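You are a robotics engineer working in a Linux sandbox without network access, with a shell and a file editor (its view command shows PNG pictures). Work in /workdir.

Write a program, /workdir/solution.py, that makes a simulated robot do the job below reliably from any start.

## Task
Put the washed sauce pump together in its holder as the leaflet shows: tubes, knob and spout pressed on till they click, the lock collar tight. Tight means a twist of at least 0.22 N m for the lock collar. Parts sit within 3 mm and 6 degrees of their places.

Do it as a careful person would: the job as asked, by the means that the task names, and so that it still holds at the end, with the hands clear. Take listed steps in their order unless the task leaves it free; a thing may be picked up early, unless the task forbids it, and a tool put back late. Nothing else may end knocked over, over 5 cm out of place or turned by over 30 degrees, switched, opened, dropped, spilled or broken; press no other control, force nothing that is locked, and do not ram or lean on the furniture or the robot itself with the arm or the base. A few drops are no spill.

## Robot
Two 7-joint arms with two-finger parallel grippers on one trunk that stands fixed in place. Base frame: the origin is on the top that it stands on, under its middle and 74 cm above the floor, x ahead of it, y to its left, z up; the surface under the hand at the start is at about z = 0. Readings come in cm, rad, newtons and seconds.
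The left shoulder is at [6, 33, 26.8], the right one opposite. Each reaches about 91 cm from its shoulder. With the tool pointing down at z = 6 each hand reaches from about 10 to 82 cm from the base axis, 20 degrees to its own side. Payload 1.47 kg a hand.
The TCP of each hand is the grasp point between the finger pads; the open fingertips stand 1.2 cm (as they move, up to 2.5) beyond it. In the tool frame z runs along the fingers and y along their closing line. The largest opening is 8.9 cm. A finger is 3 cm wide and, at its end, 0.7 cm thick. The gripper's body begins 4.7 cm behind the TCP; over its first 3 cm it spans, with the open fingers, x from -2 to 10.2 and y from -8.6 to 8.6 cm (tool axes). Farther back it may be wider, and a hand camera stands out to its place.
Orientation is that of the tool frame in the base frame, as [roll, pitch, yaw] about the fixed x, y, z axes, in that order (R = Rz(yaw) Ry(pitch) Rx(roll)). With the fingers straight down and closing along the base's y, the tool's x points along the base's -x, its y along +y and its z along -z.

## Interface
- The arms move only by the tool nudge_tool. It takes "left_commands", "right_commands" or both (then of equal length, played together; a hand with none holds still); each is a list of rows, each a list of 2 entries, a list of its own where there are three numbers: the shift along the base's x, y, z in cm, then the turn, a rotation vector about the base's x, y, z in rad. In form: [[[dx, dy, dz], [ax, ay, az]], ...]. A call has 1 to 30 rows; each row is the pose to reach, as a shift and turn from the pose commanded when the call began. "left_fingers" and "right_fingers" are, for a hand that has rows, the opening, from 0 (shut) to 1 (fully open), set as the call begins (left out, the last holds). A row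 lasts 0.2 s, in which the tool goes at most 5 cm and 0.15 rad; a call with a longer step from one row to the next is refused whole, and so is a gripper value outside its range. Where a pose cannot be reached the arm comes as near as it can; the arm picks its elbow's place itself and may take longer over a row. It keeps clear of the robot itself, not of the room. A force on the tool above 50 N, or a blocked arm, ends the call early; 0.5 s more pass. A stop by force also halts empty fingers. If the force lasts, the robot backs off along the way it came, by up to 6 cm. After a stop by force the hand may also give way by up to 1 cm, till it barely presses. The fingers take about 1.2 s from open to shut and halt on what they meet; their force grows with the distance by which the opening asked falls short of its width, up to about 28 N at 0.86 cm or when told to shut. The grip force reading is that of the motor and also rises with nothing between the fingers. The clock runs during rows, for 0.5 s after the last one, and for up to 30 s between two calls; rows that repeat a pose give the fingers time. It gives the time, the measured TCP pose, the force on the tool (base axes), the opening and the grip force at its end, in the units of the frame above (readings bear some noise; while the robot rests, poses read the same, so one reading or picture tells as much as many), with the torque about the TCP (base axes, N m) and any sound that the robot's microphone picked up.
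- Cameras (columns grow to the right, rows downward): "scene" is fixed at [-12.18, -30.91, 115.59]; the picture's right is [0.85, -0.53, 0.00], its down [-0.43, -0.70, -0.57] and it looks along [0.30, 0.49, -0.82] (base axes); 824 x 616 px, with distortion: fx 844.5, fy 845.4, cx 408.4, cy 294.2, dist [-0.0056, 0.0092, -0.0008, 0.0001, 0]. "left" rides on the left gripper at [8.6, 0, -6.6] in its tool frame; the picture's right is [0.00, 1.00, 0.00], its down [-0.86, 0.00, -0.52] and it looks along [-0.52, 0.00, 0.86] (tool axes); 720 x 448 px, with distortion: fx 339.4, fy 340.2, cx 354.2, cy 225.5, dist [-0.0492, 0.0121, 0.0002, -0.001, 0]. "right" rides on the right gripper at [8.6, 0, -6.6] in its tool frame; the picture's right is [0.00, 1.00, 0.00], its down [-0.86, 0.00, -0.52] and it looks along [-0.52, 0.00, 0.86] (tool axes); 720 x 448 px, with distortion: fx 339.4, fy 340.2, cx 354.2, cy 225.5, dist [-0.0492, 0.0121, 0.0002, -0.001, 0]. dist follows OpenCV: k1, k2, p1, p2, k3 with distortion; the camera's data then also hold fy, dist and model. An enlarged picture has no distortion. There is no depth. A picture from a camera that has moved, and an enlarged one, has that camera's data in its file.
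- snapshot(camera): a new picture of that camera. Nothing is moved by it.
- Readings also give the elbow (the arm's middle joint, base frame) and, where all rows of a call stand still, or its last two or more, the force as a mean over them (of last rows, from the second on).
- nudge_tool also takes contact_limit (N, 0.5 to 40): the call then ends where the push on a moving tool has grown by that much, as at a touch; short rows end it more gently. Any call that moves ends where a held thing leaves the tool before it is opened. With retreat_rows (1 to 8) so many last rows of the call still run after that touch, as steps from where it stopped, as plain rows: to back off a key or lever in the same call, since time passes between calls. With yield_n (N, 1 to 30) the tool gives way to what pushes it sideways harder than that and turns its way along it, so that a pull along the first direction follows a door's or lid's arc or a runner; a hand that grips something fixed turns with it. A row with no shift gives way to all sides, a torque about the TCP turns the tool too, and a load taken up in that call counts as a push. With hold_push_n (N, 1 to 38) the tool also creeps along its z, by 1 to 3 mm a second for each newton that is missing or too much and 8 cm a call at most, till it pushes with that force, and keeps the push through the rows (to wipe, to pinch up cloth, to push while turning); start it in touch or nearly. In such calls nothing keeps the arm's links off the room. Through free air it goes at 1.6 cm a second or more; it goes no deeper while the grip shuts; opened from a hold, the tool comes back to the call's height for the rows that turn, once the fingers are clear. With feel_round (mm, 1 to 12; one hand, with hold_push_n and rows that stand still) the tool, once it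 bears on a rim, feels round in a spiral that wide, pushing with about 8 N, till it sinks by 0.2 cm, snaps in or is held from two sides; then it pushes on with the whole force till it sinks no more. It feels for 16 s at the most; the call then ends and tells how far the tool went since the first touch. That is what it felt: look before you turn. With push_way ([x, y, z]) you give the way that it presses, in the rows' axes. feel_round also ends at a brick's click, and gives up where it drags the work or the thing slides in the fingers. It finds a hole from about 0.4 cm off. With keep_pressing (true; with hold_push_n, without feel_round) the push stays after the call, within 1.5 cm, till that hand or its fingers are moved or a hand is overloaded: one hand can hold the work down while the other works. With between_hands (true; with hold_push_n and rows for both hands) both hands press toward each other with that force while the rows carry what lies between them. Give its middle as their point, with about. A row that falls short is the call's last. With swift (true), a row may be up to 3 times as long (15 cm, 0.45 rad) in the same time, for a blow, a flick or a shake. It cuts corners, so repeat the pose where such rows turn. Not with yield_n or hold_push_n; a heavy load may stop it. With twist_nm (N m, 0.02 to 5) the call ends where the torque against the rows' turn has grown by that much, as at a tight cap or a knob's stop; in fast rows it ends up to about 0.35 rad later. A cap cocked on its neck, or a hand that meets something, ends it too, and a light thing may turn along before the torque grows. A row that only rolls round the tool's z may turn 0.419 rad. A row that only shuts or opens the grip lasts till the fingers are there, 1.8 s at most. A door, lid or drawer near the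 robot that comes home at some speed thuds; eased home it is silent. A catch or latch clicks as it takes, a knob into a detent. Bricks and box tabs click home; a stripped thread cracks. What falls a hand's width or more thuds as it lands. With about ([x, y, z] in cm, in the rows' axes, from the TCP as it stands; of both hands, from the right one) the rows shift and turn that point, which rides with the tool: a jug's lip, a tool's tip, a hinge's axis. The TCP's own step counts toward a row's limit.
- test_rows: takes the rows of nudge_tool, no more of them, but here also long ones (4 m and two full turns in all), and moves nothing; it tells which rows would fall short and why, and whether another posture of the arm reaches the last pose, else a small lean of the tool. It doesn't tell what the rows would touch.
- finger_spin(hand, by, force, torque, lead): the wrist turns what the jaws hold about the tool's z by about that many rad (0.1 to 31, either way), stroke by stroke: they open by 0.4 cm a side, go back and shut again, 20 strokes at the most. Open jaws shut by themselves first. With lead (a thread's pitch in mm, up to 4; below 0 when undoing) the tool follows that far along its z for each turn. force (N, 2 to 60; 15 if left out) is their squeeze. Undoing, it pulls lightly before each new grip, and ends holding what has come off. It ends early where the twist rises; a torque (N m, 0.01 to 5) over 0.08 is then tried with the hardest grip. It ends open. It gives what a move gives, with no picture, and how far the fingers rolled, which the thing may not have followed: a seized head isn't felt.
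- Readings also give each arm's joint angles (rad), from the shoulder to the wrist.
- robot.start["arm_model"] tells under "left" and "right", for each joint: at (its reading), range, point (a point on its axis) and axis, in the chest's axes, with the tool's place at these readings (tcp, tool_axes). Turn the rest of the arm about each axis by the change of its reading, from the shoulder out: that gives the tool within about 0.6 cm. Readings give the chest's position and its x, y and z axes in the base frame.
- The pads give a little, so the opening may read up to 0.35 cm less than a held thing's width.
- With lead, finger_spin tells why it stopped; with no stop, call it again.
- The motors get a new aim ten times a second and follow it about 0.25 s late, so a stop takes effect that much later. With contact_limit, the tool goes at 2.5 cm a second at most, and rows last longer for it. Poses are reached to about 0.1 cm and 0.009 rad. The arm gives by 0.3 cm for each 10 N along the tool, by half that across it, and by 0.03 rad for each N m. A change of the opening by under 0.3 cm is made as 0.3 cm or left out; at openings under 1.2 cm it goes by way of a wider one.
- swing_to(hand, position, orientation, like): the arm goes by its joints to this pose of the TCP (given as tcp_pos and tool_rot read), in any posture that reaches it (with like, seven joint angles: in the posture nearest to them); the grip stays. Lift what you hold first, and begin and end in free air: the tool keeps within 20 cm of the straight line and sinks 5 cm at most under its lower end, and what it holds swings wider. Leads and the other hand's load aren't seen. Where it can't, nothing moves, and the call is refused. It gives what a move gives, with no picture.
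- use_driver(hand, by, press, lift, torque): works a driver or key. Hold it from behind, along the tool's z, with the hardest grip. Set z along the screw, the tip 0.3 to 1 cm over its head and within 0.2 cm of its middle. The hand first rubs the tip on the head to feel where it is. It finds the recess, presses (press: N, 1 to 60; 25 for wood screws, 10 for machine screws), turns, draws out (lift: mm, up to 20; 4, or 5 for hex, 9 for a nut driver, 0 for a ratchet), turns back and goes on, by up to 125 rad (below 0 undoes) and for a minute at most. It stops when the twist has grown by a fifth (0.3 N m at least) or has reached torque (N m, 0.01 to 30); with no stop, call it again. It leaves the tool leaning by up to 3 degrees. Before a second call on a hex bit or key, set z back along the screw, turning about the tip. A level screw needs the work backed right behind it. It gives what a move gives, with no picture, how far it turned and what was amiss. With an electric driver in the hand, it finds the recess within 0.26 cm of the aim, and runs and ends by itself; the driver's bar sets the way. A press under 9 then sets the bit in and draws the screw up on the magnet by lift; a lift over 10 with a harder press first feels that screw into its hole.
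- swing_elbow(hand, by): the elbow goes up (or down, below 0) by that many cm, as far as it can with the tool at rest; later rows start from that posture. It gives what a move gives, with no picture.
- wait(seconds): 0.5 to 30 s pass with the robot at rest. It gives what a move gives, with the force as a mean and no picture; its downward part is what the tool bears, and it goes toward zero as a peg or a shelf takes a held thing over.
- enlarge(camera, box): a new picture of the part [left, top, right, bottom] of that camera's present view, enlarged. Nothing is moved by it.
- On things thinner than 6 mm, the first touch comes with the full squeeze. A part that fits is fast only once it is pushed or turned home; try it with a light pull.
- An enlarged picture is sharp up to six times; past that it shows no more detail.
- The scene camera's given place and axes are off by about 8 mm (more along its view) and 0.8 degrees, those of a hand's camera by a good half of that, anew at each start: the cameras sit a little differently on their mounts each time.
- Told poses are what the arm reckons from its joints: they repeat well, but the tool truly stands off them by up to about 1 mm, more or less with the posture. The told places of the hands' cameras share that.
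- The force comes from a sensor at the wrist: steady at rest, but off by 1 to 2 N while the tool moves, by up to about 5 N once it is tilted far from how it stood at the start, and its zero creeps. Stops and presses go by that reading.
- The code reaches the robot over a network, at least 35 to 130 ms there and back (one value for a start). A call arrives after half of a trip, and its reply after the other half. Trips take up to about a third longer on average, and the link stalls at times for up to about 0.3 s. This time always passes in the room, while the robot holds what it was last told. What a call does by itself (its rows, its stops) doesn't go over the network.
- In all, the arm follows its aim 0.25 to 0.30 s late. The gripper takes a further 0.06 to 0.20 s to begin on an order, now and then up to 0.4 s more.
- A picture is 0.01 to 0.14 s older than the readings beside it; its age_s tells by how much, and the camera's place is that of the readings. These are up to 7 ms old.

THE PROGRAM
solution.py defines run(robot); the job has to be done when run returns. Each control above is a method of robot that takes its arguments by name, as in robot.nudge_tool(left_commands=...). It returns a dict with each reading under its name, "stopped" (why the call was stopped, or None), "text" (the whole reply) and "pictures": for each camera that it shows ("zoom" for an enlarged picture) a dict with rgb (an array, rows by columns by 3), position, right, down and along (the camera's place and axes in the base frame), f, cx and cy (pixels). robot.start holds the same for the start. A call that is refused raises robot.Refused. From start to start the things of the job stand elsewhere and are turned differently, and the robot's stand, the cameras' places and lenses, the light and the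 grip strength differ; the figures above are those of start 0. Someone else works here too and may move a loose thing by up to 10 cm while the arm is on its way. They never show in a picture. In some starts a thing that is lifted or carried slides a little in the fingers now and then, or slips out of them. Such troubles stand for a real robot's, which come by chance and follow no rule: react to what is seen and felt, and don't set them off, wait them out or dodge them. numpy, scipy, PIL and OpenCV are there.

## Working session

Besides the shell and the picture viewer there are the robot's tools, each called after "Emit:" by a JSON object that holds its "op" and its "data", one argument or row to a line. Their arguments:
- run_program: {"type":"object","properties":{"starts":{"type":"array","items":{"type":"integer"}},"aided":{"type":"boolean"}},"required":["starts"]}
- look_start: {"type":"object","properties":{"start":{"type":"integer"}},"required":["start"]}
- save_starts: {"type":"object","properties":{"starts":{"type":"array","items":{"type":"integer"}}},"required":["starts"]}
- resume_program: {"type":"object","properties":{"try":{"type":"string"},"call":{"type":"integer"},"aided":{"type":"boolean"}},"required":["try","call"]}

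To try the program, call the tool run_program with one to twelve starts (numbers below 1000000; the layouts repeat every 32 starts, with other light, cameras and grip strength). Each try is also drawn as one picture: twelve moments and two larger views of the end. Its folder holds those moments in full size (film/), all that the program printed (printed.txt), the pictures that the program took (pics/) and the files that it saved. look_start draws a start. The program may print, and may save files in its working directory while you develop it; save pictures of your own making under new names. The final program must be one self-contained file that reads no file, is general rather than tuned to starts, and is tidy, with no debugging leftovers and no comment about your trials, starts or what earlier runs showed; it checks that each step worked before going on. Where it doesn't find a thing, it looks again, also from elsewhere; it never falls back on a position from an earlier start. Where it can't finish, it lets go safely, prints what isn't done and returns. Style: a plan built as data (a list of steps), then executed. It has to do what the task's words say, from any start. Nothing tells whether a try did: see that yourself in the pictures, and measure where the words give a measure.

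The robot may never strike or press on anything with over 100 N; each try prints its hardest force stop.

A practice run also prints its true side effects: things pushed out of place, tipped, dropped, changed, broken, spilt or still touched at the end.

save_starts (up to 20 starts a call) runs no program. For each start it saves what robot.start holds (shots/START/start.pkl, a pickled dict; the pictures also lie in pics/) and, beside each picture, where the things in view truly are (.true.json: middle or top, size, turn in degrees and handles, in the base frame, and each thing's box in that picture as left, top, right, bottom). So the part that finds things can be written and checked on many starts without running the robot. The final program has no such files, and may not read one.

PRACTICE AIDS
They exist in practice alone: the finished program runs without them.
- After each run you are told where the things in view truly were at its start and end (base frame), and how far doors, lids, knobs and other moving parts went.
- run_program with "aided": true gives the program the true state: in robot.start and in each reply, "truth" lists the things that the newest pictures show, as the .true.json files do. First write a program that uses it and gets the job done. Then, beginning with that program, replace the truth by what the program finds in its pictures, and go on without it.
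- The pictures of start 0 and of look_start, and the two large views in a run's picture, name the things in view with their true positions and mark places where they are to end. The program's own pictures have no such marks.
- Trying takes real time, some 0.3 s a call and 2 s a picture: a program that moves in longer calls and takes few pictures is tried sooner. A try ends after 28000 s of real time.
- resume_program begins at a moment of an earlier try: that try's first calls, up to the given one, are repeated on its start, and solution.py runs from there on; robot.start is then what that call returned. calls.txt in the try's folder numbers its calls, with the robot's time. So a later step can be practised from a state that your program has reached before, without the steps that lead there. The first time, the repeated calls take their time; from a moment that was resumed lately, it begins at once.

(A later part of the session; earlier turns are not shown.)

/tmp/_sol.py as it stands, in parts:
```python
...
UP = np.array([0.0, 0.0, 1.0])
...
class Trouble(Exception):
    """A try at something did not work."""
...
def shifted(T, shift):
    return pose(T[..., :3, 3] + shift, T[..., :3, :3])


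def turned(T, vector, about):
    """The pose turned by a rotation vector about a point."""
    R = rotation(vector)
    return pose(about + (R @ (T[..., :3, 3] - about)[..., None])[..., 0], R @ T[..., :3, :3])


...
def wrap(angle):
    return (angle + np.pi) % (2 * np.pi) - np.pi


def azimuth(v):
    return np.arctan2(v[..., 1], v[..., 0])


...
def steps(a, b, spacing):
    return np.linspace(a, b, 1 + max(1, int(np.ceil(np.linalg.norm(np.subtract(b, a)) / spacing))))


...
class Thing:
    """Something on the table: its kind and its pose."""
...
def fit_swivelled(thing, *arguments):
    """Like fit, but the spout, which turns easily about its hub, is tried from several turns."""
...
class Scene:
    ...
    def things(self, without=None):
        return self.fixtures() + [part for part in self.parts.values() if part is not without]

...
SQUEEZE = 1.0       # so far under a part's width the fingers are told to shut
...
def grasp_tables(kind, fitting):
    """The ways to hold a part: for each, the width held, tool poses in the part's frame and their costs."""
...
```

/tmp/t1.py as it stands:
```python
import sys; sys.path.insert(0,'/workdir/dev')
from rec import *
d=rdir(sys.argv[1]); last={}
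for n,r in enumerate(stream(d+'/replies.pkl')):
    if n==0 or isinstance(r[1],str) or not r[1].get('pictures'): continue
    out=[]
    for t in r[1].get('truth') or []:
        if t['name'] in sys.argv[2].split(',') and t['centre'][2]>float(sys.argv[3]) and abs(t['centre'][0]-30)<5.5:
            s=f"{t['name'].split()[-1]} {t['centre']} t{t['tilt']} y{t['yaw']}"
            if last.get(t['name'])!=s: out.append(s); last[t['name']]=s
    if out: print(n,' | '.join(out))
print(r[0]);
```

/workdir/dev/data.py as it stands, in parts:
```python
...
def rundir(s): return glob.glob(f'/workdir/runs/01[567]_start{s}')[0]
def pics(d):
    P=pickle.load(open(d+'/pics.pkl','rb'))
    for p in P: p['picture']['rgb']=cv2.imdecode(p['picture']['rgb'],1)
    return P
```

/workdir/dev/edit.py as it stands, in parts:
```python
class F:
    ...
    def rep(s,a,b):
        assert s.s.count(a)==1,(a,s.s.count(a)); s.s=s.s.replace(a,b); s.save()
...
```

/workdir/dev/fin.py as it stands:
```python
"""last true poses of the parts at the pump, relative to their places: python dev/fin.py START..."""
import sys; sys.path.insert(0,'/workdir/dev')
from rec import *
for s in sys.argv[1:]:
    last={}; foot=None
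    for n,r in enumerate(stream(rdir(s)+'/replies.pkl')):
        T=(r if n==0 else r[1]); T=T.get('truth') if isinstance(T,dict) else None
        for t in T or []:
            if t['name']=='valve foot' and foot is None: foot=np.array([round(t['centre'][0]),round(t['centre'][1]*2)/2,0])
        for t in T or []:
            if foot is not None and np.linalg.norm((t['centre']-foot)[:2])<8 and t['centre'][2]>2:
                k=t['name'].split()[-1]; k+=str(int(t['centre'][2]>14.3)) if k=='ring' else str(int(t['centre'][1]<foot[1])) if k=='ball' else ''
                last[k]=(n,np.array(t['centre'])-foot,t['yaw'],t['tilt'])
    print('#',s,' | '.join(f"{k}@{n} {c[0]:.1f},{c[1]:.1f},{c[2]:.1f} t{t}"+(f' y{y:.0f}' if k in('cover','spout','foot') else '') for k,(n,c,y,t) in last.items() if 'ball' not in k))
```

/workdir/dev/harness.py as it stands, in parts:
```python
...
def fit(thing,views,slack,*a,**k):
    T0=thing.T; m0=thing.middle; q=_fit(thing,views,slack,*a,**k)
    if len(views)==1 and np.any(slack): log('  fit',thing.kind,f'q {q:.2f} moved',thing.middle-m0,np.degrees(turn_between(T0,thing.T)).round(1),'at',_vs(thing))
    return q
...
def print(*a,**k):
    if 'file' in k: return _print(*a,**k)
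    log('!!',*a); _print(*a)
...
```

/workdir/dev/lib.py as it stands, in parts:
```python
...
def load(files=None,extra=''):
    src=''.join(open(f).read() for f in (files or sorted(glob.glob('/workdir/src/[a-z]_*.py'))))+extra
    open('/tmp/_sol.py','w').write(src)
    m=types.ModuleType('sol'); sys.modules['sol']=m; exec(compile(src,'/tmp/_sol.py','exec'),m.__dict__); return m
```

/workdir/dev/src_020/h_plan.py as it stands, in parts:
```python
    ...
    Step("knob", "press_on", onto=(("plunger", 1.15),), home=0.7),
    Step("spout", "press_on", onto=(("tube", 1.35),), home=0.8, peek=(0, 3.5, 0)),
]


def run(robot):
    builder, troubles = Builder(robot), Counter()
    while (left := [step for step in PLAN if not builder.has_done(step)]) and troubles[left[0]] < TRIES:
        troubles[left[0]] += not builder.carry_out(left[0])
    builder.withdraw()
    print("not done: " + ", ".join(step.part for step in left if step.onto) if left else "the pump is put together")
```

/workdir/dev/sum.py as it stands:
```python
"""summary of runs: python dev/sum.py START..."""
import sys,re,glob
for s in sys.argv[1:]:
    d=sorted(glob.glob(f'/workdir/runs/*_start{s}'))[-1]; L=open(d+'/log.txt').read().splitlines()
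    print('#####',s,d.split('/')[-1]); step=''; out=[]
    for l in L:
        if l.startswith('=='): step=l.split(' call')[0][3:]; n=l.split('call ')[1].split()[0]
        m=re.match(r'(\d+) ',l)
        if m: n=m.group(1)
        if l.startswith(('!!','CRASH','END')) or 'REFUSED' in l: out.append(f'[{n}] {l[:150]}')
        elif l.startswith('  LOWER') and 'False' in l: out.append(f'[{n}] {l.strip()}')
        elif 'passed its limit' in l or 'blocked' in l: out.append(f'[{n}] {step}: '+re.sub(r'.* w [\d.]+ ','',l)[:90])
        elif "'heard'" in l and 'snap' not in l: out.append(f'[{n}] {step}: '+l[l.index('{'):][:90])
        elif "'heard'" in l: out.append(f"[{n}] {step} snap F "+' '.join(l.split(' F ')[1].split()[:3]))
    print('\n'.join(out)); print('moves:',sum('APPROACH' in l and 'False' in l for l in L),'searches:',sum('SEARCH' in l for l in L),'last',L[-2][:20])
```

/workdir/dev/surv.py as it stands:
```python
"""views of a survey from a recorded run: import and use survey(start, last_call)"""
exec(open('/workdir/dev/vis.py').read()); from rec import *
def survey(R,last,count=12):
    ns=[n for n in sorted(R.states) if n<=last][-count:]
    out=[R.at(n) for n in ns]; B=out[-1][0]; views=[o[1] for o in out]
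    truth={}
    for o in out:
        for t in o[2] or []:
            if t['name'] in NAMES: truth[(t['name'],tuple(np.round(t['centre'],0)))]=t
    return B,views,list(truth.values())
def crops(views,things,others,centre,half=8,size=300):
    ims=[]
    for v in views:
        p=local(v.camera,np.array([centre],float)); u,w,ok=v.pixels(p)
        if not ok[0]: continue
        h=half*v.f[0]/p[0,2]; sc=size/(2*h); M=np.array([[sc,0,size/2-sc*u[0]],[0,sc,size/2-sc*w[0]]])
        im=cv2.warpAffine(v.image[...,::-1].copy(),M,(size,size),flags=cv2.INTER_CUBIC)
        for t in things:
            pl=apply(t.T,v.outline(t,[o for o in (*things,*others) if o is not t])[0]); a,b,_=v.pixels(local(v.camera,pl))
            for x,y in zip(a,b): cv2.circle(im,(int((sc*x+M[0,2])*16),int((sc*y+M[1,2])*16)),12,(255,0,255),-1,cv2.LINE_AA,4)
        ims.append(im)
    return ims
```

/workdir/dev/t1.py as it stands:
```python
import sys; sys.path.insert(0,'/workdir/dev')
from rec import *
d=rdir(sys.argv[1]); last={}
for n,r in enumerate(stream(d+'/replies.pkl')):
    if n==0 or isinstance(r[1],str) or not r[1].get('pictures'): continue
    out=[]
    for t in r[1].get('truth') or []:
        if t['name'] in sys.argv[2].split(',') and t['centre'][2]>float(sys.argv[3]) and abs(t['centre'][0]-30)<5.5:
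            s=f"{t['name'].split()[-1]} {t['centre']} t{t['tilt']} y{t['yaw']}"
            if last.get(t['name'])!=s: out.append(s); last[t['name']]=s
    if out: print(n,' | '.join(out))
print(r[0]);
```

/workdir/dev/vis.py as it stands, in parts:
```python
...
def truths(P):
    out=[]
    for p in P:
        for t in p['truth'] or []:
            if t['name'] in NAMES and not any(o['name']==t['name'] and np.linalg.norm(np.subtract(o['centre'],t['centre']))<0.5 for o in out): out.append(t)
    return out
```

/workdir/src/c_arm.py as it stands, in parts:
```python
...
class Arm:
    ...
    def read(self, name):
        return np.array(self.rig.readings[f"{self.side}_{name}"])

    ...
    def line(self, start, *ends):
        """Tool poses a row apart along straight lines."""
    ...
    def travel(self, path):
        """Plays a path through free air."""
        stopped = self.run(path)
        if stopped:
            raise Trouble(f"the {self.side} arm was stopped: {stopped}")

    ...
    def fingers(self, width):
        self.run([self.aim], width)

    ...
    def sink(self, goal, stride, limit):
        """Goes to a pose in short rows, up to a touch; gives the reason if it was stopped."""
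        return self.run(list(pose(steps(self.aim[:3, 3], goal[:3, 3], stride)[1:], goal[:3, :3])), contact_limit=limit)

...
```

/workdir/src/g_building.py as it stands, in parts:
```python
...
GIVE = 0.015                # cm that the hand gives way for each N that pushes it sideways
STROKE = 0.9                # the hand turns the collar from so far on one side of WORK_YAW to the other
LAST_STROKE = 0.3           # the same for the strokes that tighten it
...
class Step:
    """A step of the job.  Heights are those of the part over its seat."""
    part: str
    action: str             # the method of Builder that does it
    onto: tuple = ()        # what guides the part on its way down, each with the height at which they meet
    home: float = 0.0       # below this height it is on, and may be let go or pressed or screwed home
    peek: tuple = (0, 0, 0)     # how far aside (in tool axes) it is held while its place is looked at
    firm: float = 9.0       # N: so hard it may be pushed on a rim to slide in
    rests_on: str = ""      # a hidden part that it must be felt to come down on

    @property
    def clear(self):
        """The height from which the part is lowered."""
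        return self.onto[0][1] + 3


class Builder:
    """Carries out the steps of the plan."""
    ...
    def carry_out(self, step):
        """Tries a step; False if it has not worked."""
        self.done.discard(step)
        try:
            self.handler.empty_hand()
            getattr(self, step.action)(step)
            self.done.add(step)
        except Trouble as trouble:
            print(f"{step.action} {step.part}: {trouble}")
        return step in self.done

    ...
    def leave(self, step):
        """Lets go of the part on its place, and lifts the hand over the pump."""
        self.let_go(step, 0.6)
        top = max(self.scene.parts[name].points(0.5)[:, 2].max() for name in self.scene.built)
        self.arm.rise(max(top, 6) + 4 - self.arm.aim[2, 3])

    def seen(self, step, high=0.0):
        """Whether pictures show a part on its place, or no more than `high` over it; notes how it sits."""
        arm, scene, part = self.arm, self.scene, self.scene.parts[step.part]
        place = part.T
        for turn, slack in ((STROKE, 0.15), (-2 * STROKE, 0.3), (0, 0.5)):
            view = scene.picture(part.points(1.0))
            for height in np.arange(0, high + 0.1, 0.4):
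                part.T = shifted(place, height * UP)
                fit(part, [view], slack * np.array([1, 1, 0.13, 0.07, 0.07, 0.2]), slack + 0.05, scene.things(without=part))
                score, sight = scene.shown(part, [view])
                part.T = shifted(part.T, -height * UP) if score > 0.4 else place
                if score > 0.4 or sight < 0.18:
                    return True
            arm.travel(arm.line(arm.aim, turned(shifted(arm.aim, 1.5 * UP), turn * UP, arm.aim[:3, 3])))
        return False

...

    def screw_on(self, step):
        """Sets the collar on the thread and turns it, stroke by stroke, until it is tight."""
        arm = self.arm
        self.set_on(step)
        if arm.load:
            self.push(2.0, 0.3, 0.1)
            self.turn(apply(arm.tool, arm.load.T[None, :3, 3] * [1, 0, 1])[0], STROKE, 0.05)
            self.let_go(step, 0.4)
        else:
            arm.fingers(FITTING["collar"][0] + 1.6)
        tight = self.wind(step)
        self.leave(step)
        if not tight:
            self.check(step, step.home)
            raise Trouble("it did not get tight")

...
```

```bash
cd /workdir && python dev/fin.py 160 161 164 167 168 170 171 173 175 | sed -E 's/@[0-9]+//g; s/ t0//g; s/\| (ring|spring)[^|]*//g'; python dev/t1.py 175 "pump barrel,plunger,lock collar,red knob" 7 | tail -22
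```

```text
# 160 foot 0.0,0.0,2.3 y-90 | barrel 0.2,2.0,7.6 t1 | tube 0.0,-3.0,8.6 | plunger 0.2,2.1,13.6 | cover 0.1,0.0,11.0 t1 y-93 | collar 0.3,2.1,12.2 t1 | knob 0.2,2.1,18.9 | spout -0.1,-5.8,14.8 y-92
# 161 foot 0.0,0.0,2.3 y-91 | barrel 0.1,2.0,7.6 t1 | tube 0.0,-3.0,8.6 | plunger 0.1,2.0,13.6 | cover 0.1,0.0,10.9 t1 y-92 | collar 0.1,2.0,12.2 t1 | knob 0.1,2.0,18.9 | spout 0.0,-5.8,14.8 y-90
# 164 foot 0.0,-0.1,2.3 y-90 | barrel 0.0,1.9,7.6 | tube 0.0,-3.1,8.6 | plunger 0.0,2.0,13.6 | cover -0.1,-0.1,10.9 y-91 | collar 0.0,1.9,12.2 | knob 0.0,2.0,18.9 | spout 0.0,-5.9,14.8 y-90
# 167 foot -0.1,-0.1,2.3 y-90 | barrel -0.1,1.9,7.6 | tube -0.1,-3.1,8.6 | plunger 0.0,1.8,13.6 | cover -0.1,0.0,10.9 y-90 | collar -0.1,1.9,12.2 | knob 0.0,1.8,18.9 | spout -0.1,-5.9,14.8 y-90
# 168 foot 0.0,-0.1,2.3 y-91 | barrel 0.1,2.0,7.6 | tube 0.0,-3.1,8.6 | plunger 0.2,1.9,13.6 | cover 0.1,0.0,10.9 y-93 | collar 0.1,2.0,12.2 | knob 0.2,1.9,18.9 | spout 0.0,-5.8,14.8 y-89
# 170 foot 0.0,0.0,2.3 y-91 | barrel 0.0,2.0,7.6 | tube 0.0,-3.0,8.6 | plunger 0.1,2.0,13.6 | cover 0.0,0.0,10.9 y-91 | collar 0.0,2.0,12.2 | knob 0.1,2.0,18.9 | spout 0.0,-5.8,14.8 y-90
# 171 foot 0.0,0.0,2.3 y-91 | barrel 0.0,2.0,7.6 | tube 0.0,-3.0,8.6 | plunger 0.1,2.0,13.6 | cover 0.0,0.0,10.9 y-91 | collar 0.0,2.0,12.2 | knob 0.1,2.0,18.9 | spout -0.1,-5.8,14.8 y-90
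# 173 foot -0.1,0.0,2.3 y-90 | barrel 0.0,2.0,7.6 | tube -0.1,-3.0,8.6 | plunger 0.0,1.9,13.6 | cover -0.1,0.0,10.9 y-90 | collar 0.0,2.0,12.2 | knob 0.0,1.9,18.9 | spout -0.1,-5.8,14.8 y-90
# 175 foot 0.0,0.0,2.3 y-90 | barrel 0.1,2.1,7.6 | plunger 0.2,2.1,13.6 | tube 0.0,-3.0,8.6 | cover 0.0,0.0,10.9 y-92 | collar 0.1,2.1,12.2 | knob 0.2,2.1,18.9 | spout 0.3,-5.7,14.8 y-84
759 barrel [30.0, 35.3, 12.1] t0 y-55.0
778 barrel [29.9, 33.6, 7.6] t1 y-54.0
845 barrel [29.9, 33.7, 7.6] t1 y-54.0
861 plunger [30.0, 33.6, 20.3] t0 y99.0
872 plunger [30.0, 33.7, 20.3] t1 y99.0 | barrel [30.0, 33.7, 7.6] t1 y-54.0
884 plunger [30.0, 33.8, 13.6] t0 y100.0
951 plunger [29.9, 33.7, 13.6] t0 y99.0 | barrel [29.9, 33.6, 7.6] t0 y-54.0
966 collar [30.0, 34.8, 22.2] t0 y-151.0
1040 plunger [30.0, 33.6, 13.6] t0 y99.0 | barrel [30.1, 33.6, 7.6] t0 y-58.0 | collar [30.1, 33.6, 12.2] t0 y-160.0
1059 plunger [30.1, 33.5, 13.6] t0 y100.0 | barrel [30.1, 33.6, 7.6] t1 y-58.0 | collar [30.1, 33.6, 12.2] t1 y-160.0
1083 plunger [30.1, 33.6, 13.6] t0 y100.0 | barrel [30.1, 33.6, 7.6] t0 y-58.0 | collar [30.1, 33.6, 12.2] t0 y-160.0
1101 knob [29.9, 33.7, 23.1] t0 y-114.0
1127 knob [30.1, 33.6, 18.9] t0 y-114.0
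1214 barrel [30.1, 33.5, 7.6] t0 y-58.0
1246 plunger [30.2, 33.6, 13.6] t0 y101.0 | barrel [30.1, 33.6, 7.6] t0 y-58.0 | knob [30.2, 33.6, 18.9] t0 y-113.0
nudge_tool
```

```bash
cd /workdir && cat > /tmp/ed.py <<'EOF'
import sys; sys.path.insert(0,'/workdir/dev')
from edit import F
g=F('g_building.py')
g.rep('''                fit(part, [view], slack * np.array([1, 1, 0.13, 0.07, 0.07, 0.2]), slack + 0.05, scene.things(without=part))
''','''                fit_swivelled(part, [view], slack * np.array([1, 1, 0.13, 0.07, 0.07, 0.2]), slack + 0.05,
                              scene.things(without=part))
''')
g.rep('''    def screw_on(self, step):''','''    def swivel(self, step):
        """Turns a part that is built in about its own axis, until it points as the leaflet shows."""
        arm, part, seat = self.arm, self.scene.parts[step.part], self.scene.seat(step.part)
        (width, (grasp,), _), = grasp_tables(part.kind, True)
        if not self.seen(step):
            raise Trouble("it is not seen on its place")
        askew = wrap(azimuth(part.T[:3, 0]) - azimuth(seat[:3, 0]))
        if abs(askew) > ASKEW:
            grip = turned(seat @ grasp, askew * UP, seat[:3, 3])
            arm.fingers(width + 1.2)
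            arm.travel(arm.line(arm.aim, shifted(grip, (arm.aim - grip)[2, 3] * UP)))
            if not arm.sink(grip, 0.4, 4):
                arm.fingers(width - SQUEEZE)
                arm.run([turned(grip, turn * UP, seat[:3, 3]) for turn in steps(0, -askew, 0.03)[1:]], twist_nm=0.2)
                arm.fingers(width + 1.2)
            self.leave(step)
            raise Trouble(f"it pointed {np.degrees(abs(askew)):.0f} degrees aside")

    def screw_on(self, step):''')
g.rep('''STROKE = 0.9 ''','''ASKEW = 0.055               # so far the spout may point aside
STROKE = 0.9 ''')
h=F('h_plan.py')
h.rep('''peek=(0, 3.5, 0)),
]''','''peek=(0, 3.5, 0)),
    Step("spout", "swivel"),
]''')
h.rep('''    print("not done: " + ", ".join(step.part for step in left if step.onto) if left else "the pump is put together")''',
'''    print("not done: " + ", ".join(map(str, left)) if left else "the pump is put together")''')
g.rep('''    @property
    def clear(self):''','''    def __str__(self):
        return f"{self.action.replace('_', ' ')} ({self.part})"

    @property
    def clear(self):''')
g.rep('''print(f"{step.action} {step.part}: {trouble}")''','''print(f"{step}: {trouble}")''')
EOF
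python /tmp/ed.py; cat >> dev/harness.py <<'EOF'
_tool_for=Builder.tool_for
def _skew(s,step,height):   # TEST: put the spout on askew
    T=_tool_for(s,step,height)
    return turned(T,0.15*UP,s.scene.seat(step.part)[:3,3]) if step.part=='spout' and SKEW else T
Builder.tool_for=_skew
SKEW=True
EOF
bash dev/build.sh; ls runs/017_start156 runs/017_start156/pics | head -30; python - <<'EOF'
exec(open('/workdir/dev/surv.py').read())
d=rundir(156); P=pics(d); print(len(P),P[0].keys())
for t in truths(P):
    if 'ball' in t['name'] or 'foot' in t['name']: print(t)
f=pickle.load(open('/workdir/dev/found/156.pkl','rb')); print(f['station'],{n:Thing(*p).middle for n,p in f['parts'].items()})
EOF
```

```text
runs/017_start156:
calls.txt
film
film.png
log.txt
pics
pics.pkl
printed.txt
solution.py
start.pkl

runs/017_start156/pics:
000_left.json
000_left.png
000_right.json
000_right.png
000_scene.json
000_scene.png
007_scene.json
007_scene.png
008_left.json
008_left.png
015_left.json
015_left.png
018_left.json
018_left.png
025_left.json
025_left.png
029_left.json
029_left.png
14 dict_keys(['picture', 'tag', 'side', 'truth', 'readings'])
{'name': 'valve ball', 'centre': [37.8, 2.8, 0.7], 'size': [1.3, 1.3, 1.3], 'yaw': -73.0, 'tilt': 0, 'foot_top_z': [0.0, 1.3]}
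{'name': 'valve ball', 'centre': [36.4, 18.2, 1.5], 'size': [1.3, 1.3, 1.3], 'yaw': 89.0, 'tilt': 0, 'foot_top_z': [0.8, 2.1]}
{'name': 'valve foot', 'centre': [30.0, 1.5, 2.3], 'size': [10.0, 5.0, 3.7], 'yaw': -90.0, 'tilt': 0, 'foot_top_z': [0.4, 4.1]}
[[ 1.    0.    0.   30.04]
 [-0.    1.    0.    1.51]
 [ 0.    0.    1.    0.  ]
 [ 0.    0.    0.    1.  ]] {'tube': array([44.54, 17.52,  6.8 ]), 'cover': array([15.96,  6.05,  0.4 ]), 'knob': array([ 33.71, -32.61,   1.45]), 'spout': array([ 40.65, -11.11,   1.55]), 'plunger': array([ 31.24, -10.21,   5.  ]), 'barrel': array([17.48, 20.46,  2.06]), 'ring 1': array([ 19.28, -11.97,   0.6 ]), 'ring 2': array([47.99, 10.1 ,  0.6 ]), 'ball 1': array([37.84,  2.84,  0.65]), 'ball 2': array([36.37, 18.37,  1.9 ]), 'collar': array([ 47.39, -19.05,   0.85]), 'spring': array([22.22, 34.13,  2.25])}
```

Emit:
{"op": "run_program", "data": {
  "starts": [174,176,177,178],
  "aided": true
}}

```text
start 174: the program ran to its end; ended at 1282 s after 969 calls; force stops 0; side effects: sp barrel on the floor; sp spring on the floor; picture: runs/023_start174/film.png
truly, at the start (base frame, cm): valve ball middle [37.9, 25.6, 0.7], turned -47.0 degrees; valve ball middle [25.3, 62.7, 0.7], turned -3.0 degrees; return spring middle [28.6, 54.5, 3.1], turned 50.0 degrees; plunger middle [24.0, 36.6, 1.0], turned -24.0 degrees; pump cover middle [26.4, 12.3, 0.4], turned 103.0 degrees; portion ring middle [44.1, 39.0, 0.6], turned -148.0 degrees; portion ring middle [18.8, 17.2, 0.6], turned 46.0 degrees; pump barrel middle [33.3, 42.7, 2.6], turned -55.0 degrees; outlet tube middle [44.5, 47.5, 6.8], turned -90.0 degrees; lock collar middle [40.5, 18.1, 0.9], turned 2.0 degrees; red knob middle [16.3, 43.6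, 1.5], turned 111.0 degrees; swivel spout middle [38.7, 7.7, 1.6], turned 15.0 degrees; brass rinse nozzle middle [40.0, -11.5, 1.8], turned -90.0 degrees; sauce pump leaflet middle [61.0, 32.7, 13.3], turned -91.0 degrees; grey wash jet middle [35.0, -11.5, 1.8], turned -90.0 degrees; grey wash jet middle [45.0, -11.5, 1.8], turned -90.0 degrees
truly, at the end (base frame, cm): valve ball middle [30.0, 33.4, 3.3], turned -37.0 degrees; return spring middle [-45.1, 81.3, -72.7], turned -7.0 degrees; plunger middle [46.0, -0.8, 5.0], turned 62.0 degrees; pump cover middle [26.4, 12.3, 0.4], turned 103.0 degrees; portion ring middle [44.1, 39.0, 0.6], turned -148.0 degrees; portion ring middle [17.2, -0.6, 0.6], turned 39.0 degrees; pump barrel middle [-62.0, 81.2, -71.9], turned -119.0 degrees; outlet tube middle [44.5, 47.5, 6.8], turned -90.0 degrees; lock collar middle [40.5, 18.1, 0.9], turned 2.0 degrees; red knob middle [37.4, 66.3, 1.5], turned 47.0 degrees; swivel spout middle [38.7, 7.7, 1.6], turned 15.0 degrees
press on (barrel): the barrel left the fingers
press on (barrel): the barrel left the fingers
press on (barrel): the barrel was not found
press on (barrel): the barrel was not found
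press on (barrel): the barrel is not where it was
press on (barrel): the fingers did not shut on the barrel
press on (barrel): the barrel is not where it was
press on (barrel): the barrel is not where it was
not done: press on (barrel), press on (tube), drop in (spring), slide on (plunger), slide on (cover), screw on (collar), slide on (ring 1), slide on (ring 2), press on (knob), press on (spout), swivel (spout)

start 176: the program ran to its end; ended at 966 s after 642 calls; force stops 0; side effects: none; picture: runs/023_start176/film.png
truly, at the start (base frame, cm): valve ball middle [44.0, 9.3, 0.7], turned -164.0 degrees; valve ball middle [8.7, 21.8, 0.7], turned 176.0 degrees; return spring middle [40.2, 35.9, 2.3], turned -22.0 degrees; plunger middle [19.9, -8.7, 5.0], turned -123.0 degrees; pump cover middle [28.8, 14.0, 1.2], turned -156.0 degrees; portion ring middle [13.1, -5.6, 0.6], turned 33.0 degrees; portion ring middle [35.2, -23.8, 0.6], turned 54.0 degrees; pump barrel middle [32.2, 33.3, 2.1], turned 13.0 degrees; outlet tube middle [44.5, 17.5, 6.8], turned -90.0 degrees; lock collar middle [39.6, -14.1, 0.9], turned -61.0 degrees; red knob middle [12.8, -11.1, 1.5], turned -172.0 degrees; swivel spout middle [40.4, 1.6, 1.6], turned 9.0 degrees; valve foot middle [30.0, 1.5, 2.3], turned -90.0 degrees; sauce pump leaflet middle [61.4, 1.5, 13.3], turned -90.0 degrees; grey wash jet middle [35.0, -41.5, 1.8], turned -90.0 degrees; brass rinse nozzle middle [30.0, -41.5, 1.8], turned -90.0 degrees
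truly, at the end (base frame, cm): plunger middle [29.9, 3.5, 13.6], turned -125.0 degrees; pump cover middle [29.9, 1.5, 10.9], turned -91.0 degrees; portion ring middle [29.9, 3.5, 14.8], turned 37.0 degrees; portion ring middle [29.9, 3.5, 13.6], turned -34.0 degrees; pump barrel middle [29.9, 3.5, 7.6], turned -173.0 degrees; outlet tube middle [29.9, -1.5, 8.6], turned -21.0 degrees; lock collar middle [29.9, 3.5, 12.2], turned 113.0 degrees; red knob middle [29.9, 3.5, 18.9], turned -171.0 degrees; swivel spout middle [30.1, -4.3, 14.8], turned -87.0 degrees; valve foot middle [29.9, 1.5, 2.3], turned -90.0 degrees; sauce pump leaflet middle [61.4, 1.5, 13.3], turned -90.0 degrees; wide wash arm middle [23.5, -70.5, 1.2], turned -90.0 degrees
swivel (spout): it pointed 8 degrees aside
swivel (spout): it pointed 8 degrees aside
swivel (spout): it pointed 7 degrees aside
swivel (spout): it pointed 6 degrees aside
swivel (spout): it pointed 5 degrees aside
swivel (spout): it pointed 5 degrees aside
swivel (spout): it pointed 4 degrees aside
swivel (spout): it pointed 3 degrees aside
not done: swivel (spout)

start 177: the program ran to its end; ended at 977 s after 688 calls; force stops 1, the hardest at 50 N; side effects: none; picture: runs/023_start177/film.png
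truly, at the start (base frame, cm): valve ball middle [30.3, 35.0, 0.7], turned -115.0 degrees; valve ball middle [17.0, -3.0, 0.7], turned 155.0 degrees; return spring middle [40.5, 34.3, 2.3], turned 19.0 degrees; plunger middle [24.4, -1.4, 5.0], turned -105.0 degrees; pump cover middle [13.9, 6.2, 0.4], turned -44.0 degrees; portion ring middle [28.1, -10.3, 0.6], turned 180.0 degrees; portion ring middle [11.9, -12.4, 0.6], turned 156.0 degrees; pump barrel middle [31.8, 12.6, 2.4], turned 37.0 degrees; outlet tube middle [44.5, 17.5, 6.8], turned -90.0 degrees; lock collar middle [29.7, -23.9, 0.9], turned -160.0 degrees; red knob middle [39.6, 3.2, 1.5], turned 78.0 degrees; swivel spout middle [10.0, -4.0, 1.6], turned 174.0 degrees; sauce pump leaflet middle [59.7, 2.6, 13.3], turned -95.0 degrees; grey wash jet middle [45.0, -41.5, 1.8], turned -90.0 degrees; brass rinse nozzle middle [40.0, -41.5, 1.8], turned -90.0 degrees; valve foot middle [30.0, 1.5, 2.3], turned -90.0 degrees
truly, at the end (base frame, cm): plunger middle [30.1, 3.5, 13.6], turned 81.0 degrees; pump cover middle [30.0, 1.5, 10.9], turned -92.0 degrees; portion ring middle [30.1, 3.5, 13.6], turned 32.0 degrees; portion ring middle [30.1, 3.5, 14.8], turned 156.0 degrees; pump barrel middle [30.0, 3.5, 7.6], turned 31.0 degrees; outlet tube middle [30.0, -1.5, 8.6], turned -21.0 degrees; lock collar middle [30.0, 3.5, 12.2], turned -169.0 degrees; red knob middle [30.1, 3.5, 18.9], turned -24.0 degrees; swivel spout middle [30.1, -4.3, 14.8], turned -87.0 degrees; valve foot middle [30.0, 1.5, 2.3], turned -91.0 degrees; sauce pump leaflet middle [59.7, 2.6, 13.3], turned -95.0 degrees; wide wash arm middle [23.5, -70.5, 1.2], turned -90.0 degrees
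swivel (spout): it pointed 8 degrees aside
swivel (spout): it pointed 8 degrees aside
swivel (spout): it pointed 7 degrees aside
swivel (spout): it pointed 6 degrees aside
swivel (spout): it pointed 5 degrees aside
swivel (spout): it pointed 4 degrees aside
the pump is put together

start 178: the program ran to its end; ended at 956 s after 664 calls; force stops 0; side effects: none; picture: runs/023_start178/film.png
truly, at the start (base frame, cm): valve ball middle [36.0, 35.2, 0.7], turned -47.0 degrees; valve ball middle [24.5, 2.5, 0.7], turned 65.0 degrees; return spring middle [23.7, 27.3, 3.1], turned -66.0 degrees; plunger middle [15.0, 1.2, 5.0], turned -17.0 degrees; pump cover middle [37.6, 6.3, 1.1], turned 92.0 degrees; portion ring middle [24.6, -9.0, 0.6], turned -50.0 degrees; portion ring middle [40.4, -24.5, 0.6], turned 95.0 degrees; pump barrel middle [33.7, 26.9, 2.8], turned -52.0 degrees; outlet tube middle [44.5, 17.5, 6.8], turned -90.0 degrees; lock collar middle [15.6, 12.0, 0.9], turned 138.0 degrees; red knob middle [12.2, -6.3, 1.5], turned 86.0 degrees; swivel spout middle [41.7, -11.4, 1.6], turned -43.0 degrees; sauce pump leaflet middle [59.5, 2.6, 13.3], turned -92.0 degrees; valve foot middle [30.0, 1.5, 2.3], turned -90.0 degrees
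truly, at the end (base frame, cm): plunger middle [30.0, 3.4, 13.6], turned -17.0 degrees; pump cover middle [30.0, 1.5, 10.9], turned -92.0 degrees; portion ring middle [30.0, 3.4, 13.6], turned -47.0 degrees; portion ring middle [30.0, 3.4, 14.8], turned -81.0 degrees; pump barrel middle [30.0, 3.5, 7.6], turned 173.0 degrees; outlet tube middle [29.9, -1.6, 8.6], turned -22.0 degrees; lock collar middle [30.0, 3.5, 12.2], turned -19.0 degrees; red knob middle [30.0, 3.4, 18.9], turned 62.0 degrees; swivel spout middle [30.1, -4.3, 14.8], turned -88.0 degrees; valve foot middle [30.0, 1.4, 2.3], turned -91.0 degrees; sauce pump leaflet middle [59.5, 2.6, 13.3], turned -92.0 degrees; wide wash arm middle [23.5, -70.5, 1.2], turned -90.0 degrees
swivel (spout): it pointed 9 degrees aside
swivel (spout): it pointed 9 degrees aside
swivel (spout): it pointed 8 degrees aside
swivel (spout): it pointed 7 degrees aside
swivel (spout): it pointed 6 degrees aside
swivel (spout): it pointed 5 degrees aside
swivel (spout): it pointed 5 degrees aside
swivel (spout): it pointed 4 degrees aside
not done: swivel (spout)
```

```bash
cd /workdir; python dev/sum.py 174 176 177 178 | grep -v swivel; sed -n '/== press_on barrel/,$p' runs/023_start174/log.txt | grep -v -E "snapshot|enlarge|shown .* views 1[0-9]| r -?3.1[0-9]* -?0.00[0-9]* \S+ F .* w 8.88" | cut -c1-170 | head -64
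```

```text
##### 174 023_start174
[238] !! press on (barrel): the barrel left the fingers
[240] press_on barrel: {'heard': 'thud, thud'}
[313] !! press on (barrel): the barrel left the fingers
[315] press_on barrel: {'heard': 'thud, thud, thud, thud'}
[429] !! press on (barrel): the barrel was not found
[541] !! press on (barrel): the barrel was not found
[658] !! press on (barrel): the barrel is not where it was
[727] !! press on (barrel): the fingers did not shut on the barrel
[847] !! press on (barrel): the barrel is not where it was
[967] !! press on (barrel): the barrel is not where it was
[969] !! not done: press on (barrel), press on (tube), drop in (spring), slide on (plunger), slide on (cover), screw on (collar), slide on (ring 1), slide o
[969] END cpu 164
moves: 10 searches: 32 last !! not done: press o
##### 176 023_start176
[245] press_on barrel snap F 0.9 -1.5 18.2
[276] press_on tube snap F -2.9 2.1 21.2
[521] press_on knob snap F -0.9 1.3 17.4
[563] press_on spout snap F 0.6 1.4 19.9
[642] END cpu 63
##### 177 023_start177
[289] press_on barrel: row 3: the force on the tool passed its limit at 50 N (the readings ar {'heard': 'snap'}
[325] press_on tube snap F -0.8 -0.3 32.1
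[582] press_on knob snap F -1.2 1.7 20.3
[625] press_on spout snap F -0.8 0.3 22.5
[688] !! the pump is put together
[688] END cpu 65
moves: 6 searches: 11 last !! the pump is put t
##### 178 023_start178
[247] press_on barrel snap F 1.9 0.5 14.7
[287] press_on tube snap F -1.0 2.0 33.9
[534] press_on knob snap F -0.1 0.6 27.1
[585] press_on spout snap F -0.2 -0.7 27.2
[664] END cpu 64
== press_on barrel call 224 cpu 46
225 t317 nul 2  p 39.79 66.08 14.48 r 3.138 0.504 -0.075 F 0.2 0.7 -0.9 M -0.07 0.09 0.05 w 5.32  
226 t318 nul 1 fingers=0.63 p 39.82 66.12 14.52 r 3.138 0.504 -0.074 F 0.2 0.5 -0.7 M -0.06 0.07 0.04 w 5.6  
228 t323 nul 18  p 16.67 65.82 16.96 r -3.136 0.002 1.574 F -0.2 -0.4 -0.5 M 0.06 -0.04 0.0 w 5.6  
  APPROACH barrel True w 3.6 open 5.6 tilt 0
  fit barrel q 0.59 moved [-0.03 -0.1  -0.31] [ 0.9 -0.4 -0.2] at [16.65 65.76  4.64] lean 1.0 err [-0.05 -0.24 -0.36] tilt 0
  fit barrel q 0.58 moved [ 0.   -0.08 -0.  ] [-0.7  0.3 -0.1] at [16.67 65.85  4.98] lean 0.3 err [-0.03 -0.15 -0.02] tilt 0
  fit barrel q 0.59 moved [-0.   -0.02  0.  ] [-0. -0.  0.] at [16.67 65.83  4.95] lean 0.0 err [-0.03 -0.17 -0.05] tilt 0
  shown barrel 0.56 sight 0.61 views 1
231 t327 nul 2 limit=4 p 16.63 65.8 12.92 r -3.135 0.002 1.573 F -0.3 -0.2 -0.5 M 0.03 -0.04 0.02 w 5.6  
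232 t329 nul 7 limit=4 p 16.69 65.77 10.45 r -3.135 0.002 1.573 F -0.7 0.2 -0.5 M -0.02 -0.11 0.01 w 5.6  
233 t330 nul 1 fingers=0.29 p 16.67 65.76 10.44 r -3.135 0.002 1.573 F -0.3 -0.1 -0.8 M 0.01 -0.04 0.01 w 3.51  
  fit barrel q 0.53 moved [-0.07  0.1  -0.01] [-0.1  0.1 -0. ] at [16.68 65.88  4.95] lean 0.6 err [-0.02 -0.12 -0.05] tilt 0
236 t332 nul 1  p 16.64 65.75 12.97 r -3.135 0.002 1.573 F -0.2 0.0 -1.6 M 0.01 -0.05 0.0 w 3.51  
238 t338 nul 27  p 30.47 37.71 17.12 r -3.136 0.0 -1.285 F -0.6 0.2 -0.8 M -0.03 -0.1 0.0 w 2.6 row 24: the held thing left the tool 
!! press on (barrel): the barrel left the fingers
== press_on barrel call 238 cpu 46
239 t339 nul 1  p 30.39 37.69 20.06 r -3.135 0.0 -1.285 F -0.5 0.1 -1.1 M -0.01 -0.07 0.0 w 2.6  
240 t340 nul 3  p 30.43 37.69 29.47 r -3.135 0.0 -1.285 F -0.2 0.0 -1.1 M 0.01 -0.05 0.0 w 2.6  {'heard': 'thud, thud'}
241 t342 nul 1 fingers=1.0 p 30.44 37.68 29.47 r -3.136 0.0 -1.284 F -0.4 0.1 -0.6 M 0.0 -0.07 0.0 w 8.88  
242 test left left hand would fall short: row 14, 15, 16, 17 (row 14: joint 7 at its end (1 is at the shoulder); short by 0.2 cm and 0.611 rad; another posture of the arm
244 t344 nul 4  p 34.47 38.51 29.99 r -3.14 0.0 -1.285 F -0.7 0.1 -0.8 M 0.0 -0.11 0.0 w 8.88  
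245 t349 swl 0  p 41.08 56.15 30.04 r 3.138 0.0 3.14 F -0.8 -0.3 -0.4 M 0.06 -0.12 0.01 w 8.88  
251 t355 nul 9  p 26.6 53.46 30.97 r 3.138 0.0 3.138 F -0.4 0.0 -0.7 M 0.02 -0.07 0.0 w 8.88  
255 t358 nul 3  p 26.55 53.41 30.04 r 3.138 0.0 3.138 F -0.7 -0.1 -0.5 M 0.02 -0.12 0.0 w 8.88  
256 t364 swl 0  p 34.91 30.49 29.95 r 3.136 0.0 -2.785 F -0.6 0.2 -0.7 M -0.03 -0.08 0.0 w 8.88  
258 t366 nul 3  p 34.88 30.5 31.03 r 3.138 0.0 -2.784 F -0.5 0.0 -0.6 M 0.01 -0.08 0.0 w 8.88  
296 t405 nul 8  p 43.41 51.38 30.99 r -3.138 0.0 -0.002 F -0.5 -0.2 -0.4 M 0.05 -0.08 0.0 w 8.88  
  SEARCH barrel 0.50 [28.66 52.52  2.86] lean 87.0 err [-0.04 -0.08 -0.04] tilt 87
  SEARCH spring 0.46 [-6.43 -7.15  2.  ] lean 90.0 err [ 38.67 -88.45  74.7 ] tilt 90
303 t422 nul 1 fingers=0.63 p 33.0 49.39 31.03 r -3.141 -0.002 1.571 F -0.7 0.0 -0.7 M 0.0 -0.1 0.0 w 5.6  
305 t426 nul 16  p 31.11 52.79 10.05 r 3.14 0.47 0.118 F -0.4 0.1 -0.6 M -0.02 -0.04 0.02 w 5.6  
  APPROACH barrel False w 3.6 open 5.6 tilt 27
  fit barrel q 0.78 moved [-0.03  0.   -0.1 ] [-0.  -0.2  0. ] at [28.63 52.52  2.76] lean 86.8 err [-0.07 -0.08 -0.14] tilt 87
  fit barrel q 0.71 moved [0.07 0.   0.  ] [-0. -0.  0.] at [28.7  52.52  2.85] lean 87.0 err [-0.   -0.08 -0.05] tilt 87
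  shown barrel 0.64 sight 0.62 views 1
308 t430 nul 2 limit=4 p 29.31 52.57 6.47 r 3.14 0.47 0.12 F -0.4 0.3 -0.2 M -0.03 -0.03 0.02 w 5.6  
309 t432 nul 7 limit=4 p 29.33 52.62 3.93 r 3.14 0.47 0.12 F -0.7 0.3 -0.6 M -0.05 -0.05 0.03 w 5.6  
310 t433 nul 1 fingers=0.29 p 29.32 52.61 3.94 r 3.14 0.47 0.12 F -1.3 0.1 0.0 M -0.06 -0.09 0.04 w 3.56  
311 t434 nul 1  p 29.24 52.58 6.46 r 3.14 0.47 0.118 F -0.3 0.3 -1.8 M -0.03 -0.02 0.03 w 3.56  
313 t438 nul 27  p 22.32 59.25 8.37 r -2.536 -0.263 1.341 F 1.3 0.7 -0.2 M -0.06 0.18 0.12 w 2.6 row 15: the held thing left the tool 
!! press on (barrel): the barrel left the fingers
== press_on barrel call 313 cpu 58
314 t439 nul 1  p 22.32 59.22 11.38 r -2.538 -0.262 1.338 F 1.4 0.7 0.0 M -0.07 0.17 0.13 w 2.6  
315 t441 nul 6  p 22.32 59.24 29.54 r -2.539 -0.262 1.339 F 1.0 1.1 -0.3 M -0.11 0.14 0.15 w 2.6  {'heard': 'thud, thud, thud, thud'}
316 t443 nul 1 fingers=1.0 p 22.33 59.25 29.5 r -2.536 -0.262 1.339 F 1.3 0.8 -0.4 M -0.06 0.19 0.13 w 8.88  
322 t451 nul 9  p 26.5 53.4 30.95 r 3.141 0.0 3.14 F -1.0 -0.1 -0.6 M 0.03 -0.15 0.0 w 8.88  
325 test left left hand would fall short: row 13, 14, 15, 16, 17, 18, 19 (row 13: the arm would meet the robot's body; short by 0.2 cm and 1.222 rad; another posture of t
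328 t461 swl 0  p 34.89 30.52 30.0 r 3.138 0.0 -2.784 F -0.8 0.1 -0.6 M -0.01 -0.12 0.0 w 8.88  
330 t462 nul 3  p 34.85 30.51 31.0 r 3.138 0.0 -2.782 F -0.9 -0.1 -0.6 M 0.02 -0.14 0.01 w 8.88  
338 t470 nul 9  p 46.07 3.42 30.95 r 3.141 0.0 -3.14 F -1.0 -0.1 -0.5 M 0.01 -0.16 -0.01 w 8.88  
372 t508 nul 15  p 32.94 49.46 30.98 r -3.138 0.0 1.571 F -0.9 0.1 -0.1 M 0.0 -0.14 0.01 w 8.88  
  SEARCH barrel 0.25 [46.94 29.18  2.05] lean 87.0 err [108.94 -52.02  73.95] tilt 87
376 t518 nul 15  p 53.95 63.37 31.09 r 3.14 0.0 3.14 F -0.9 -0.2 -0.6 M 0.05 -0.12 0.01 w 8.88  
384 t526 nul 9  p 15.99 61.4 31.01 r -3.142 0.0 -3.138 F -0.8 0.1 -0.5 M 0.0 -0.1 0.02 w 8.88  
391 test left left hand would fall short: row 14, 15, 16, 17, 18, 19, 21, 22, 23 (row 14: the arm would meet the robot's body; short by 0.3 cm and 0.995 rad; another post
393 t533 nul 3  p 30.4 48.65 30.08 r 3.136 0.0 2.358 F -0.7 -0.1 -0.2 M 0.04 -0.1 0.01 w 8.88  
416 t561 nul 9  p 24.94 11.09 30.97 r 3.14 0.0 -0.789 F -0.7 0.1 -0.3 M -0.01 -0.11 0.01 w 8.88  
425 t571 swl 0  p 41.29 55.86 30.04 r -3.14 0.0 0.789 F -1.0 -0.4 -0.6 M 0.07 -0.13 0.02 w 8.88  
427 t573 nul 5  p 49.98 61.39 31.01 r -3.138 0.0 0.789 F -1.1 0.1 -0.8 M 0.0 -0.16 0.02 w 8.88  
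  SEARCH barrel 0.32 [-4.55 58.13  5.07] lean 39.6 err [ 57.45 -23.07  76.97] tilt 87
  SEARCH spring 0.38 [-0.64 32.3   4.35] lean 61.6 err [ 44.46 -49.    77.05] tilt 90
!! press on (barrel): the barrel was not found
== press_on barrel call 429 cpu 77
```

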